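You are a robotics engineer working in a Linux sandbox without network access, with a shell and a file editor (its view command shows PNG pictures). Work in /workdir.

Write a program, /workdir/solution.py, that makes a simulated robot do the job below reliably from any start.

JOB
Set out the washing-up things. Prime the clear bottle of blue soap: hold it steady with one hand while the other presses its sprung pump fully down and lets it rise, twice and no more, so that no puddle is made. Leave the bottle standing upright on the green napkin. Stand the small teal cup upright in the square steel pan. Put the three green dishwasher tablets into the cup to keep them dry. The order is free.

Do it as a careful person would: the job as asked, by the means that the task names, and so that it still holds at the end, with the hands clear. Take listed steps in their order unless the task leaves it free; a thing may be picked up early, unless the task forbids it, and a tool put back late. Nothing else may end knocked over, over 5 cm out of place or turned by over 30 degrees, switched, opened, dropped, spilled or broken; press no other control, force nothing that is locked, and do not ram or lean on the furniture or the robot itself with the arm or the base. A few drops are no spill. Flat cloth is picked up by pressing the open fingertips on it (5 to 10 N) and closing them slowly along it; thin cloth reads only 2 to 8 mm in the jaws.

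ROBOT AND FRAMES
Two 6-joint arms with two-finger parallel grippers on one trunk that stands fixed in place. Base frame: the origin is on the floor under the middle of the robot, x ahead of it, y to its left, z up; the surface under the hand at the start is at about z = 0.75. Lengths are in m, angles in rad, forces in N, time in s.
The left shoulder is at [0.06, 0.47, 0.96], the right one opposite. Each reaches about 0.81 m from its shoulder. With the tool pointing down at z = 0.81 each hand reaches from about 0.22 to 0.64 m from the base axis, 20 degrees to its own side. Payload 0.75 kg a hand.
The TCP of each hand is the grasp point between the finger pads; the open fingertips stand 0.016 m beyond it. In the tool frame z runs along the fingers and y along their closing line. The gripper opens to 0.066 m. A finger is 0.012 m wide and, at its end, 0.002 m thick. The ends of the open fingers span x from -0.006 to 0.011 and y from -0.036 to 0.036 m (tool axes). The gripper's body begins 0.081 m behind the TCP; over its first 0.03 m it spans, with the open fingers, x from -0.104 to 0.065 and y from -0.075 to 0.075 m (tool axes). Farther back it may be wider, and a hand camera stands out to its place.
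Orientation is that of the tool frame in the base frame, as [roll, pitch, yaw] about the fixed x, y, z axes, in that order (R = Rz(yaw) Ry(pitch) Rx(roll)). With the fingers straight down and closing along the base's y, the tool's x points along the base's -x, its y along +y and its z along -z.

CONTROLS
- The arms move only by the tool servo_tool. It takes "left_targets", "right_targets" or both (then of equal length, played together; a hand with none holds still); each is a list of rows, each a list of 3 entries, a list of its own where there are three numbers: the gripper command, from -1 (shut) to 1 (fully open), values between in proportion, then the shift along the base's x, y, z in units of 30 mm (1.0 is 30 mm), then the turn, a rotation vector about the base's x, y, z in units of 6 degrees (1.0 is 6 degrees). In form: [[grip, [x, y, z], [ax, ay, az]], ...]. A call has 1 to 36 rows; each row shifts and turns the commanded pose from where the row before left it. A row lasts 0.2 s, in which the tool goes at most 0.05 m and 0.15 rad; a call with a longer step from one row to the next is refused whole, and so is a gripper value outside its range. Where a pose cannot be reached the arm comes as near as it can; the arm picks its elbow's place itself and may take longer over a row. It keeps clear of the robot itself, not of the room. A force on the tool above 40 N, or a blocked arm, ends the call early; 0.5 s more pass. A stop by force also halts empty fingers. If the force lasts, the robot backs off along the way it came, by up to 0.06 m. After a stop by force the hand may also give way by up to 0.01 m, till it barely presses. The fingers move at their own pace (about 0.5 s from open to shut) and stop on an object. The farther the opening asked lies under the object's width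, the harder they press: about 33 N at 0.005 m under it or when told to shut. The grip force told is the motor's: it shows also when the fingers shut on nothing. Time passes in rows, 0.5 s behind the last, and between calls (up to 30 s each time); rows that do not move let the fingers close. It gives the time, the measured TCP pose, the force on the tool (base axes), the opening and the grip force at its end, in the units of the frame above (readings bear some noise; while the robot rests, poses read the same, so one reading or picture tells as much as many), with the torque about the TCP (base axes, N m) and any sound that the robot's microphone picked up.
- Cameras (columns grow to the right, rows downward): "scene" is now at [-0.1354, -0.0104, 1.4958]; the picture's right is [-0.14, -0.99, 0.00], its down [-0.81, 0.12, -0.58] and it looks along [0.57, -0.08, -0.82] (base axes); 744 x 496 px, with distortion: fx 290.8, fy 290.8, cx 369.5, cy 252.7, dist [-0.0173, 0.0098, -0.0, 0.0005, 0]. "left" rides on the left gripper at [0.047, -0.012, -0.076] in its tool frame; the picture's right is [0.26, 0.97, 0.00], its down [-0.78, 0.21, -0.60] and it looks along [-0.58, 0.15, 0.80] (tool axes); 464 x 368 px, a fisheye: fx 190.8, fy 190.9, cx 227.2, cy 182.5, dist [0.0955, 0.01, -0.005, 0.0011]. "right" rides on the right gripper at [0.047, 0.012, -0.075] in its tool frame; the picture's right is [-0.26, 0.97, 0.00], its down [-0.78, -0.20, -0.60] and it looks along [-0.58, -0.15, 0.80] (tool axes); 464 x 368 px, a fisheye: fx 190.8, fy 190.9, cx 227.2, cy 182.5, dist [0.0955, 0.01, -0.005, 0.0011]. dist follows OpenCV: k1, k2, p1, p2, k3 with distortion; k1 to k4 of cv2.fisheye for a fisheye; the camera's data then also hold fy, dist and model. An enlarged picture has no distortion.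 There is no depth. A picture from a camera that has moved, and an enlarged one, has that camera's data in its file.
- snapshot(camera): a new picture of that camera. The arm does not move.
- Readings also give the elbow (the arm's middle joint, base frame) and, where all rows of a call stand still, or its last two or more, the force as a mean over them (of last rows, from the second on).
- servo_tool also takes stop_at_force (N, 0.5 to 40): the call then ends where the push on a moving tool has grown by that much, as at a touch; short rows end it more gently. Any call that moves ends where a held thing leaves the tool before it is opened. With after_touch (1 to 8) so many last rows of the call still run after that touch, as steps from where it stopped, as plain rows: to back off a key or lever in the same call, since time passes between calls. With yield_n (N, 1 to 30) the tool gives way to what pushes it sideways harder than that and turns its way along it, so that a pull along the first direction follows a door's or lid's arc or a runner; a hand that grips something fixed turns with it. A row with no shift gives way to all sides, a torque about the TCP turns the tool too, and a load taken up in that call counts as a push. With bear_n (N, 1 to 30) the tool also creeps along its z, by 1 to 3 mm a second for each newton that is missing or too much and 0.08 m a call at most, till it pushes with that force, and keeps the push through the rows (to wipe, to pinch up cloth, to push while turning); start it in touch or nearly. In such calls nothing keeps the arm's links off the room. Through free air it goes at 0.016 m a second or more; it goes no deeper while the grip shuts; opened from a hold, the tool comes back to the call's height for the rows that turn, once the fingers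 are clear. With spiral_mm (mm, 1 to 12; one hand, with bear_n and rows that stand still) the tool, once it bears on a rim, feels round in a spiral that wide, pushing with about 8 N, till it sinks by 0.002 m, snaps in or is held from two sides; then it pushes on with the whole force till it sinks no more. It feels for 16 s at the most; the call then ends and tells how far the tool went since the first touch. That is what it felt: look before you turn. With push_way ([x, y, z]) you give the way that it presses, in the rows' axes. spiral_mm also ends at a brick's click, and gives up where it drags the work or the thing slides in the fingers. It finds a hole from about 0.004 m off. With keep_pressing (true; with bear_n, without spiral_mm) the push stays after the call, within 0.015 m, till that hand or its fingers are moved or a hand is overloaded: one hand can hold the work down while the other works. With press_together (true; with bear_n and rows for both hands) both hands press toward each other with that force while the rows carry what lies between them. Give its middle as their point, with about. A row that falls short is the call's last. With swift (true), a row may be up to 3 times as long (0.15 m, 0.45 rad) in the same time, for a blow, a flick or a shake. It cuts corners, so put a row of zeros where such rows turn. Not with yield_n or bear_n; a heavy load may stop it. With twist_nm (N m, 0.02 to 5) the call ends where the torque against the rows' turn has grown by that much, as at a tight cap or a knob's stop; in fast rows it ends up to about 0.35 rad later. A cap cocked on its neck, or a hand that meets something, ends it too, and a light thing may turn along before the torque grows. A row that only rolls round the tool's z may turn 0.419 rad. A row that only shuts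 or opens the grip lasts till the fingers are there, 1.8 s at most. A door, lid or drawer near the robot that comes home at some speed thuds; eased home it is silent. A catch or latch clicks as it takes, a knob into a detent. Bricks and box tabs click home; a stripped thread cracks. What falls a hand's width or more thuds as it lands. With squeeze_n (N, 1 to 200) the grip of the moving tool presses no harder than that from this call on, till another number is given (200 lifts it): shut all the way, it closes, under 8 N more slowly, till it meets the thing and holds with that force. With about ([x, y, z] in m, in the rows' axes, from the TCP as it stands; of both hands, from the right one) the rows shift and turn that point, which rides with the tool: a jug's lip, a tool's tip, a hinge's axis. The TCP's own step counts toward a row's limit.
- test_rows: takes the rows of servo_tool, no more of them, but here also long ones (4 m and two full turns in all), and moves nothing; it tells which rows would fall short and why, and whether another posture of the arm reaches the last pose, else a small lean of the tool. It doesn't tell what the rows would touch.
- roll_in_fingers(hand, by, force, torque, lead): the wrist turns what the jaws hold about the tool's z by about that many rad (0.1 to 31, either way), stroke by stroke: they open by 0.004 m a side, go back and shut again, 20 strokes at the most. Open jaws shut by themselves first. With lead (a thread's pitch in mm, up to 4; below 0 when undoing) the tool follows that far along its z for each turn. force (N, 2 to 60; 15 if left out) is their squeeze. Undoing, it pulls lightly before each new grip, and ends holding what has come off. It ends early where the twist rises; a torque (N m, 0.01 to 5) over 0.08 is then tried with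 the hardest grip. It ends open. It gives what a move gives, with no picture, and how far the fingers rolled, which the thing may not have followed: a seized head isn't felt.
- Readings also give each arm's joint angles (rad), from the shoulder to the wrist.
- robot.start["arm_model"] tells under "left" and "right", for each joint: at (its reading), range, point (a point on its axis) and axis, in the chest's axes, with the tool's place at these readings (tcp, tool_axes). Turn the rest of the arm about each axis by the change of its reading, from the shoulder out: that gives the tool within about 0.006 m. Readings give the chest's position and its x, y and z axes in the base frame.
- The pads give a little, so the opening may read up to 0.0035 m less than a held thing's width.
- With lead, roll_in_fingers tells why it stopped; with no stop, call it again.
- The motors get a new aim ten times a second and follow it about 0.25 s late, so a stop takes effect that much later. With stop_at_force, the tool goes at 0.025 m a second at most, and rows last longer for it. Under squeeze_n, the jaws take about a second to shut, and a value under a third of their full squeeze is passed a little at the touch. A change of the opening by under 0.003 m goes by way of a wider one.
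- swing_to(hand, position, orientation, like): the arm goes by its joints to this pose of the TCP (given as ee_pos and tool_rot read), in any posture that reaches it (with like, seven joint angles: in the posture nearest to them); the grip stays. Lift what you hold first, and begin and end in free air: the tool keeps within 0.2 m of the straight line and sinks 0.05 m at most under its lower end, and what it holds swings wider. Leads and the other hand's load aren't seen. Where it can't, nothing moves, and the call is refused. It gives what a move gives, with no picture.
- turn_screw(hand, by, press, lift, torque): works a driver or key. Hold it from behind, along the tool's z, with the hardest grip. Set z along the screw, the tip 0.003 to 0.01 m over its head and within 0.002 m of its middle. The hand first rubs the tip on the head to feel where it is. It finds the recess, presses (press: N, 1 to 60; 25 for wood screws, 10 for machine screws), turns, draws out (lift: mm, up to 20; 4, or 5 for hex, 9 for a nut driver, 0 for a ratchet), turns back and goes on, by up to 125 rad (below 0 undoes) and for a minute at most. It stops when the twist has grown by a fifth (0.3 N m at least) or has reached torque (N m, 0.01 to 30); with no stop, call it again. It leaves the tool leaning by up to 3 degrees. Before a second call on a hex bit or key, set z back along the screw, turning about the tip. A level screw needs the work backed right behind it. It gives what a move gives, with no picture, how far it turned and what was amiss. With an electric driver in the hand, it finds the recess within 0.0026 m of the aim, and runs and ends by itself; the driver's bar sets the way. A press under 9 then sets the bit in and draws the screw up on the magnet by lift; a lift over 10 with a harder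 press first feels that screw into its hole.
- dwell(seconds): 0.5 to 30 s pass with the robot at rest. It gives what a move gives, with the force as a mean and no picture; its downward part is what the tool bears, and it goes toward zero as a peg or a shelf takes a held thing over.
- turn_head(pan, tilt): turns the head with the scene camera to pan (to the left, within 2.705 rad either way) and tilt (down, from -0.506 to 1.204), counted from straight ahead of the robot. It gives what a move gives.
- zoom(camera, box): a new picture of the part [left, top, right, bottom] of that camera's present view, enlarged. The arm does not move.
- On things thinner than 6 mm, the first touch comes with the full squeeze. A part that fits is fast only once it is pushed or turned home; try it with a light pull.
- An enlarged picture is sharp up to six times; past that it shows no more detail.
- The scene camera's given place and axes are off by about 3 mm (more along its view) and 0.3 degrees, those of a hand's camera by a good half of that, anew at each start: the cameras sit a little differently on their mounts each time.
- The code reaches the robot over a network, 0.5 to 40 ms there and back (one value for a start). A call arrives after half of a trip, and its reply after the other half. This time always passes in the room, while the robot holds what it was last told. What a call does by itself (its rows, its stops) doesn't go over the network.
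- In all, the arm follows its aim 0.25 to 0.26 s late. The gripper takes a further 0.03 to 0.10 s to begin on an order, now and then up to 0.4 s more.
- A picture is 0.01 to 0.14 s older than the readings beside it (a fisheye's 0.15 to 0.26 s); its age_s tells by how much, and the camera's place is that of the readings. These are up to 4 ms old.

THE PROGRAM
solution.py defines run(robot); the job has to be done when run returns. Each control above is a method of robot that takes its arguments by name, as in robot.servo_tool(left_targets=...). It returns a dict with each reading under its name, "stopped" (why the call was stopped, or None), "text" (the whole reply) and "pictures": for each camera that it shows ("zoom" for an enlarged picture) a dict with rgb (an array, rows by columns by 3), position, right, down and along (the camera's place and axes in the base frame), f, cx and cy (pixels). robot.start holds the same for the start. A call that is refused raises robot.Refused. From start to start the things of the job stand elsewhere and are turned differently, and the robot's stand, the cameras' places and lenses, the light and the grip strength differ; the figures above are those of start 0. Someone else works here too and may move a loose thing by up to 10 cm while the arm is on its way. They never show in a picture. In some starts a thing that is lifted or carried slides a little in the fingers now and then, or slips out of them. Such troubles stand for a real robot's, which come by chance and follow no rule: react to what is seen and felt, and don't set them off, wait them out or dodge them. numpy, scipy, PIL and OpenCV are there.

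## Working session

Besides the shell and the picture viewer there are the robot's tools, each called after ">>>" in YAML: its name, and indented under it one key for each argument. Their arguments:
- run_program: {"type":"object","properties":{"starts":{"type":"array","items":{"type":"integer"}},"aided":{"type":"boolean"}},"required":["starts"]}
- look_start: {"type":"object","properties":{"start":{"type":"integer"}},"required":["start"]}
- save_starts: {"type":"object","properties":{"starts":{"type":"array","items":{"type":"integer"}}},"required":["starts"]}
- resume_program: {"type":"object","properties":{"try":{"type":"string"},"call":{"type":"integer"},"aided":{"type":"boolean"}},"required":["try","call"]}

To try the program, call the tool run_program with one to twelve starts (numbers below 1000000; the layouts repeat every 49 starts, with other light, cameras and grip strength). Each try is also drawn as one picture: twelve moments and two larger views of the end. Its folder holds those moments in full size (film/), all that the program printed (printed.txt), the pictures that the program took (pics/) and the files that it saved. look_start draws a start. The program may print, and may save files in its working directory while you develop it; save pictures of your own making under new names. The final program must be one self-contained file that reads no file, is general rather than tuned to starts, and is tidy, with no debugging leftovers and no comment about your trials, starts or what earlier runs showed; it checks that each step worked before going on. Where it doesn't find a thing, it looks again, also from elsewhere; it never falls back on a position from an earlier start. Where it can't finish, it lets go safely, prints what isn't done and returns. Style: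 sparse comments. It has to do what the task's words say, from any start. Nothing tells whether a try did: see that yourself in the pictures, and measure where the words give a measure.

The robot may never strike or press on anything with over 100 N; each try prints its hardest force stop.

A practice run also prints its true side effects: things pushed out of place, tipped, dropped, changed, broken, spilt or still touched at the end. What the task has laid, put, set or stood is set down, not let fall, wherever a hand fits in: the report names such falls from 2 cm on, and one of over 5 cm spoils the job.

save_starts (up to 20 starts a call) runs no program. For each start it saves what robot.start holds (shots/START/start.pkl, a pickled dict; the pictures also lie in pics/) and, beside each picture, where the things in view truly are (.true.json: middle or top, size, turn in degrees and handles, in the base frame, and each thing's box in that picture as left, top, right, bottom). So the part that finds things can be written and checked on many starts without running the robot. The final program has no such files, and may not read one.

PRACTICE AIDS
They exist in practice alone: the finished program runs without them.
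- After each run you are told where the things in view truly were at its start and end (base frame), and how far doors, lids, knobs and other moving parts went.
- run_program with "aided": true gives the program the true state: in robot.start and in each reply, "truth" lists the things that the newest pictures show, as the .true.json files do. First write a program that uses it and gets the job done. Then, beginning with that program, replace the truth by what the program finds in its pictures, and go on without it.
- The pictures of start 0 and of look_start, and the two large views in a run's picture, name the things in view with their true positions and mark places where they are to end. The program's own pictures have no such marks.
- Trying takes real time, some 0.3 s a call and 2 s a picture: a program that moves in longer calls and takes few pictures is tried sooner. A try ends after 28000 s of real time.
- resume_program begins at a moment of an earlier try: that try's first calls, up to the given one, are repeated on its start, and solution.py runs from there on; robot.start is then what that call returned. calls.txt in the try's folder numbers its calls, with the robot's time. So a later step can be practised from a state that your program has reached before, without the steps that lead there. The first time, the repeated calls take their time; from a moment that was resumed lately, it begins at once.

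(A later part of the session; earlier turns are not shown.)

```bash
cd /workdir && grep -n "tries_left = " -A3 solution.py && grep -n "def plan_priming" -A45 solution.py && sed -n 235,350p runs/130_start5133/calls.txt | tr '\n' ';' && ls runs/130_start5133/pics | tail -80 | tr '\n' ' '
```

```text
1189:        self.tries_left = {self.bottle_step: 10, self.tablet_step: 14, self.bottle_relay: 6, self.cup_step: 5}
1190-
1191-    # Moving and looking
1192-
787:def plan_priming(layout):
788-    """The cost and the grips of the best pair of hands that keep apart."""
789-    bottle, pairs = layout.bottle, [(np.inf, None, None)]
790-    for holder, presser in (("right", "left"), ("left", "right")):
791-        holds = [(cost, hold, cKDTree(hand(*hold.pose(bottle), hold.width)))
792-                 for cost, hold in holding_grips(layout, holder)]
793-        for push_cost, push in pushing_grips(layout, presser) if holds else ():
794-            points = hand(*push.pose(bottle, -0.01 * UP), 0.0)
795-            for cost, hold, body in holds:
796-                apart = body.query(points[points[:, 2] > bottle[2] + 0.065])[0].min()
797-                if apart > 0.028:
798-                    pairs.append((cost + push_cost + 100 * max(0, 0.05 - apart), hold, push))
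799-    return min(pairs, key=lambda pair: pair[0])
800-
801-
802-def bottle_grips(layout, side, reach):
803-    """The fingers take the pump's head from two sides, their tips so low that they cannot work the pump."""
804-    bottle, options = layout.bottle, []
805-    for azimuth, pitch in product(np.radians(range(0, 360, 10)), np.radians(range(30, 151, 10))):
806-        height = BOTTLE_TOP + 0.005 + 0.005 * abs(np.cos(pitch))
807-        offset = height * UP + (0.033 - height) / np.tan(pitch) * level(azimuth)
808-        grip = Grip(side, tool(azimuth, pitch), offset, 0.06, from_above(0.085, 0.05, 0.025, 0.01), reach)
809-        cost = grip.cost(layout, bottle, 0.012) + 1.5 * abs(pitch - 80 * DEG)
810-        if np.isfinite(cost):
811-            p, R = grip.pose(bottle)
812-            gap = min(grip.nozzle_gap([0.0], 0.038), grip.nozzle_gap([0.0], 0.05),
813-                      grip.nozzle_gap(from_above(0, 0.012, 0.024), grip.width))
814-            if gap > 0.004 and layout.clearance(HAND_BODY @ R.T + p) > 0.01:
815-                options.append((cost + 300 * max(0, 0.012 - gap), grip))
816-    return workable(layout, bottle, options)
817-
818-
819-def tablet_grips(layout, tablet, sides, quarters, off_middle=0.0):
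820-    """Grips across a tablet's width (even quarters) or length, if need be a little askew or toward its near end."""
821-    options, size, tips = [], tablet_size(tablet), (-45, *range(-40, 41, 10), 45)
822-    for side, quarter, askew, tip, gap in product(sides, quarters, (0, 10, -10, 20, -20), tips, (0.018, 0.012)):
823-        R, depth = tool((90 * quarter + askew) * DEG, (90 + tip) * DEG), size[2] / 2 - 0.001
824-        width = size[1 - quarter % 2] + gap + 0.004 * bool(askew)
825-        offset = off_middle * np.sign(tip) * size * level(90 * quarter * DEG) - depth * UP
826-        grip = Grip(side, R, offset, width, from_above(*(depth + np.array([0.078, 0.038, 0.02, 0.006]))))
827-        cost = grip.cost(layout, tablet, 0.001 if off_middle else 0.004)
828-        options.append((cost + 0.04 * abs(tip) + 0.15 * abs(askew) + (gap < 0.015), grip))
829-    return workable(layout, tablet, options)
830-
831-
832-def dropping_grips(layout, depth):
235 262.2 s servo_tool;236 263.4 s servo_tool;237 265.2 s swing_to;238 265.2 s zoom;239 268.6 s servo_tool;240 269.6 s servo_tool;241 271.1 s swing_to;242 272.5 s swing_to;243 273.2 s servo_tool;244 273.2 s zoom;245 275.2 s servo_tool;246 275.2 s zoom;247 276.3 s servo_tool;248 276.3 s zoom;249 277.4 s servo_tool;250 279.9 s servo_tool;251 279.9 s zoom;252 280.9 s servo_tool;253 282.0 s servo_tool;254 283.1 s servo_tool;255 284.2 s servo_tool;256 285.4 s servo_tool;257 286.5 s servo_tool;258 288.8 s servo_tool;259 290.2 s swing_to;260 291.6 s swing_to;261 291.7 s zoom;262 294.6 s servo_tool;263 295.3 s servo_tool;264 296.8 s swing_to;265 298.3 s swing_to;266 299.0 s servo_tool;267 299.0 s zoom;268 300.7 s servo_tool;269 300.7 s zoom;270 301.7 s servo_tool;271 301.8 s zoom;272 302.8 s servo_tool;273 305.3 s servo_tool;274 305.4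 s zoom;275 306.2 s servo_tool;276 307.4 s servo_tool;277 308.5 s servo_tool;278 309.6 s servo_tool;279 310.7 s servo_tool;280 311.8 s servo_tool;281 314.1 s servo_tool;282 315.6 s swing_to;283 317.0 s swing_to;284 317.1 s zoom;285 320.1 s servo_tool;286 320.8 s servo_tool;287 322.3 s swing_to;288 323.8 s swing_to;289 324.8 s swing_to;290 325.5 s servo_tool;291 325.5 s zoom;292 326.9 s servo_tool;293 326.9 s zoom;294 328.7 s servo_tool;295 328.7 s zoom;296 330.0 s servo_tool;297 330.0 s zoom;298 331.1 s servo_tool;299 333.6 s servo_tool;300 333.6 s zoom;301 334.4 s servo_tool;302 335.6 s servo_tool;303 336.7 s servo_tool;304 337.8 s servo_tool;305 338.9 s servo_tool;306 340.0 s servo_tool;307 341.6 s servo_tool;308 343.0 s swing_to;309 344.4 s swing_to;310 344.5 s zoom;311 347.6 s servo_tool;312 348.7 s servo_tool;313 350.1 s swing_to;314 351.5 s swing_to;315 352.2 s servo_tool;316 352.2 s zoom;317 354.1 s servo_tool;318 354.1 s zoom;319 355.1 s servo_tool;320 355.1 s zoom;321 356.2 s servo_tool;322 358.7 s servo_tool;323 358.7 s zoom;324 358.8 s zoom;325 360.9 s swing_to;326 361.8 s servo_tool;327 361.8 s zoom;328 364.4 s servo_tool;329 364.4 s zoom;330 366.1 s servo_tool;331 366.1 s zoom;332 367.7 s servo_tool;333 370.2 s servo_tool;334 370.3 s zoom;335 371.5 s servo_tool;336 372.6 s servo_tool;337 373.8 s servo_tool;338 374.9 s servo_tool;339 374.9 s zoom;340 375.1 s zoom;341 378.5 s servo_tool;342 381.1 s servo_tool;343 381.1 s zoom;344 382.3 s servo_tool;345 383.4 s servo_tool;346 384.6 s servo_tool;347 385.7 s servo_tool;348 385.7 s zoom;349 388.2 s servo_tool;350 390.1 s servo_tool;301_zoom.json 301_zoom.png 303_zoom.json 303_zoom.png 305_zoom.json 305_zoom.png 308_zoom.json 308_zoom.png 319_zoom.json 319_zoom.png 327_zoom.json 327_zoom.png 329_zoom.json 329_zoom.png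 331_zoom.json 331_zoom.png 333_zoom.json 333_zoom.png 336_zoom.json 336_zoom.png 347_zoom.json 347_zoom.png 353_zoom.json 353_zoom.png 355_zoom.json 355_zoom.png 357_zoom.json 357_zoom.png 360_zoom.json 360_zoom.png 361_zoom.json 361_zoom.png 365_zoom.json 365_zoom.png 367_zoom.json 367_zoom.png 369_zoom.json 369_zoom.png 372_zoom.json 372_zoom.png 377_zoom.json 377_zoom.png 378_zoom.json 378_zoom.png 382_zoom.json 382_zoom.png 387_zoom.json 387_zoom.png 400_zoom.json 400_zoom.png 404_zoom.json 404_zoom.png 406_zoom.json 406_zoom.png 408_zoom.json 408_zoom.png 410_zoom.json 410_zoom.png 415_zoom.json 415_zoom.png 417_zoom.json 417_zoom.png 419_zoom.json 419_zoom.png 420_zoom.json 420_zoom.png 427_zoom.json 427_zoom.png 435_zoom.json 435_zoom.png 440_zoom.json 440_zoom.png 442_zoom.json 442_zoom.png 444_zoom.json 444_zoom.png 451_zoom.json 451_zoom.png 463_zoom.json 463_zoom.png 
```

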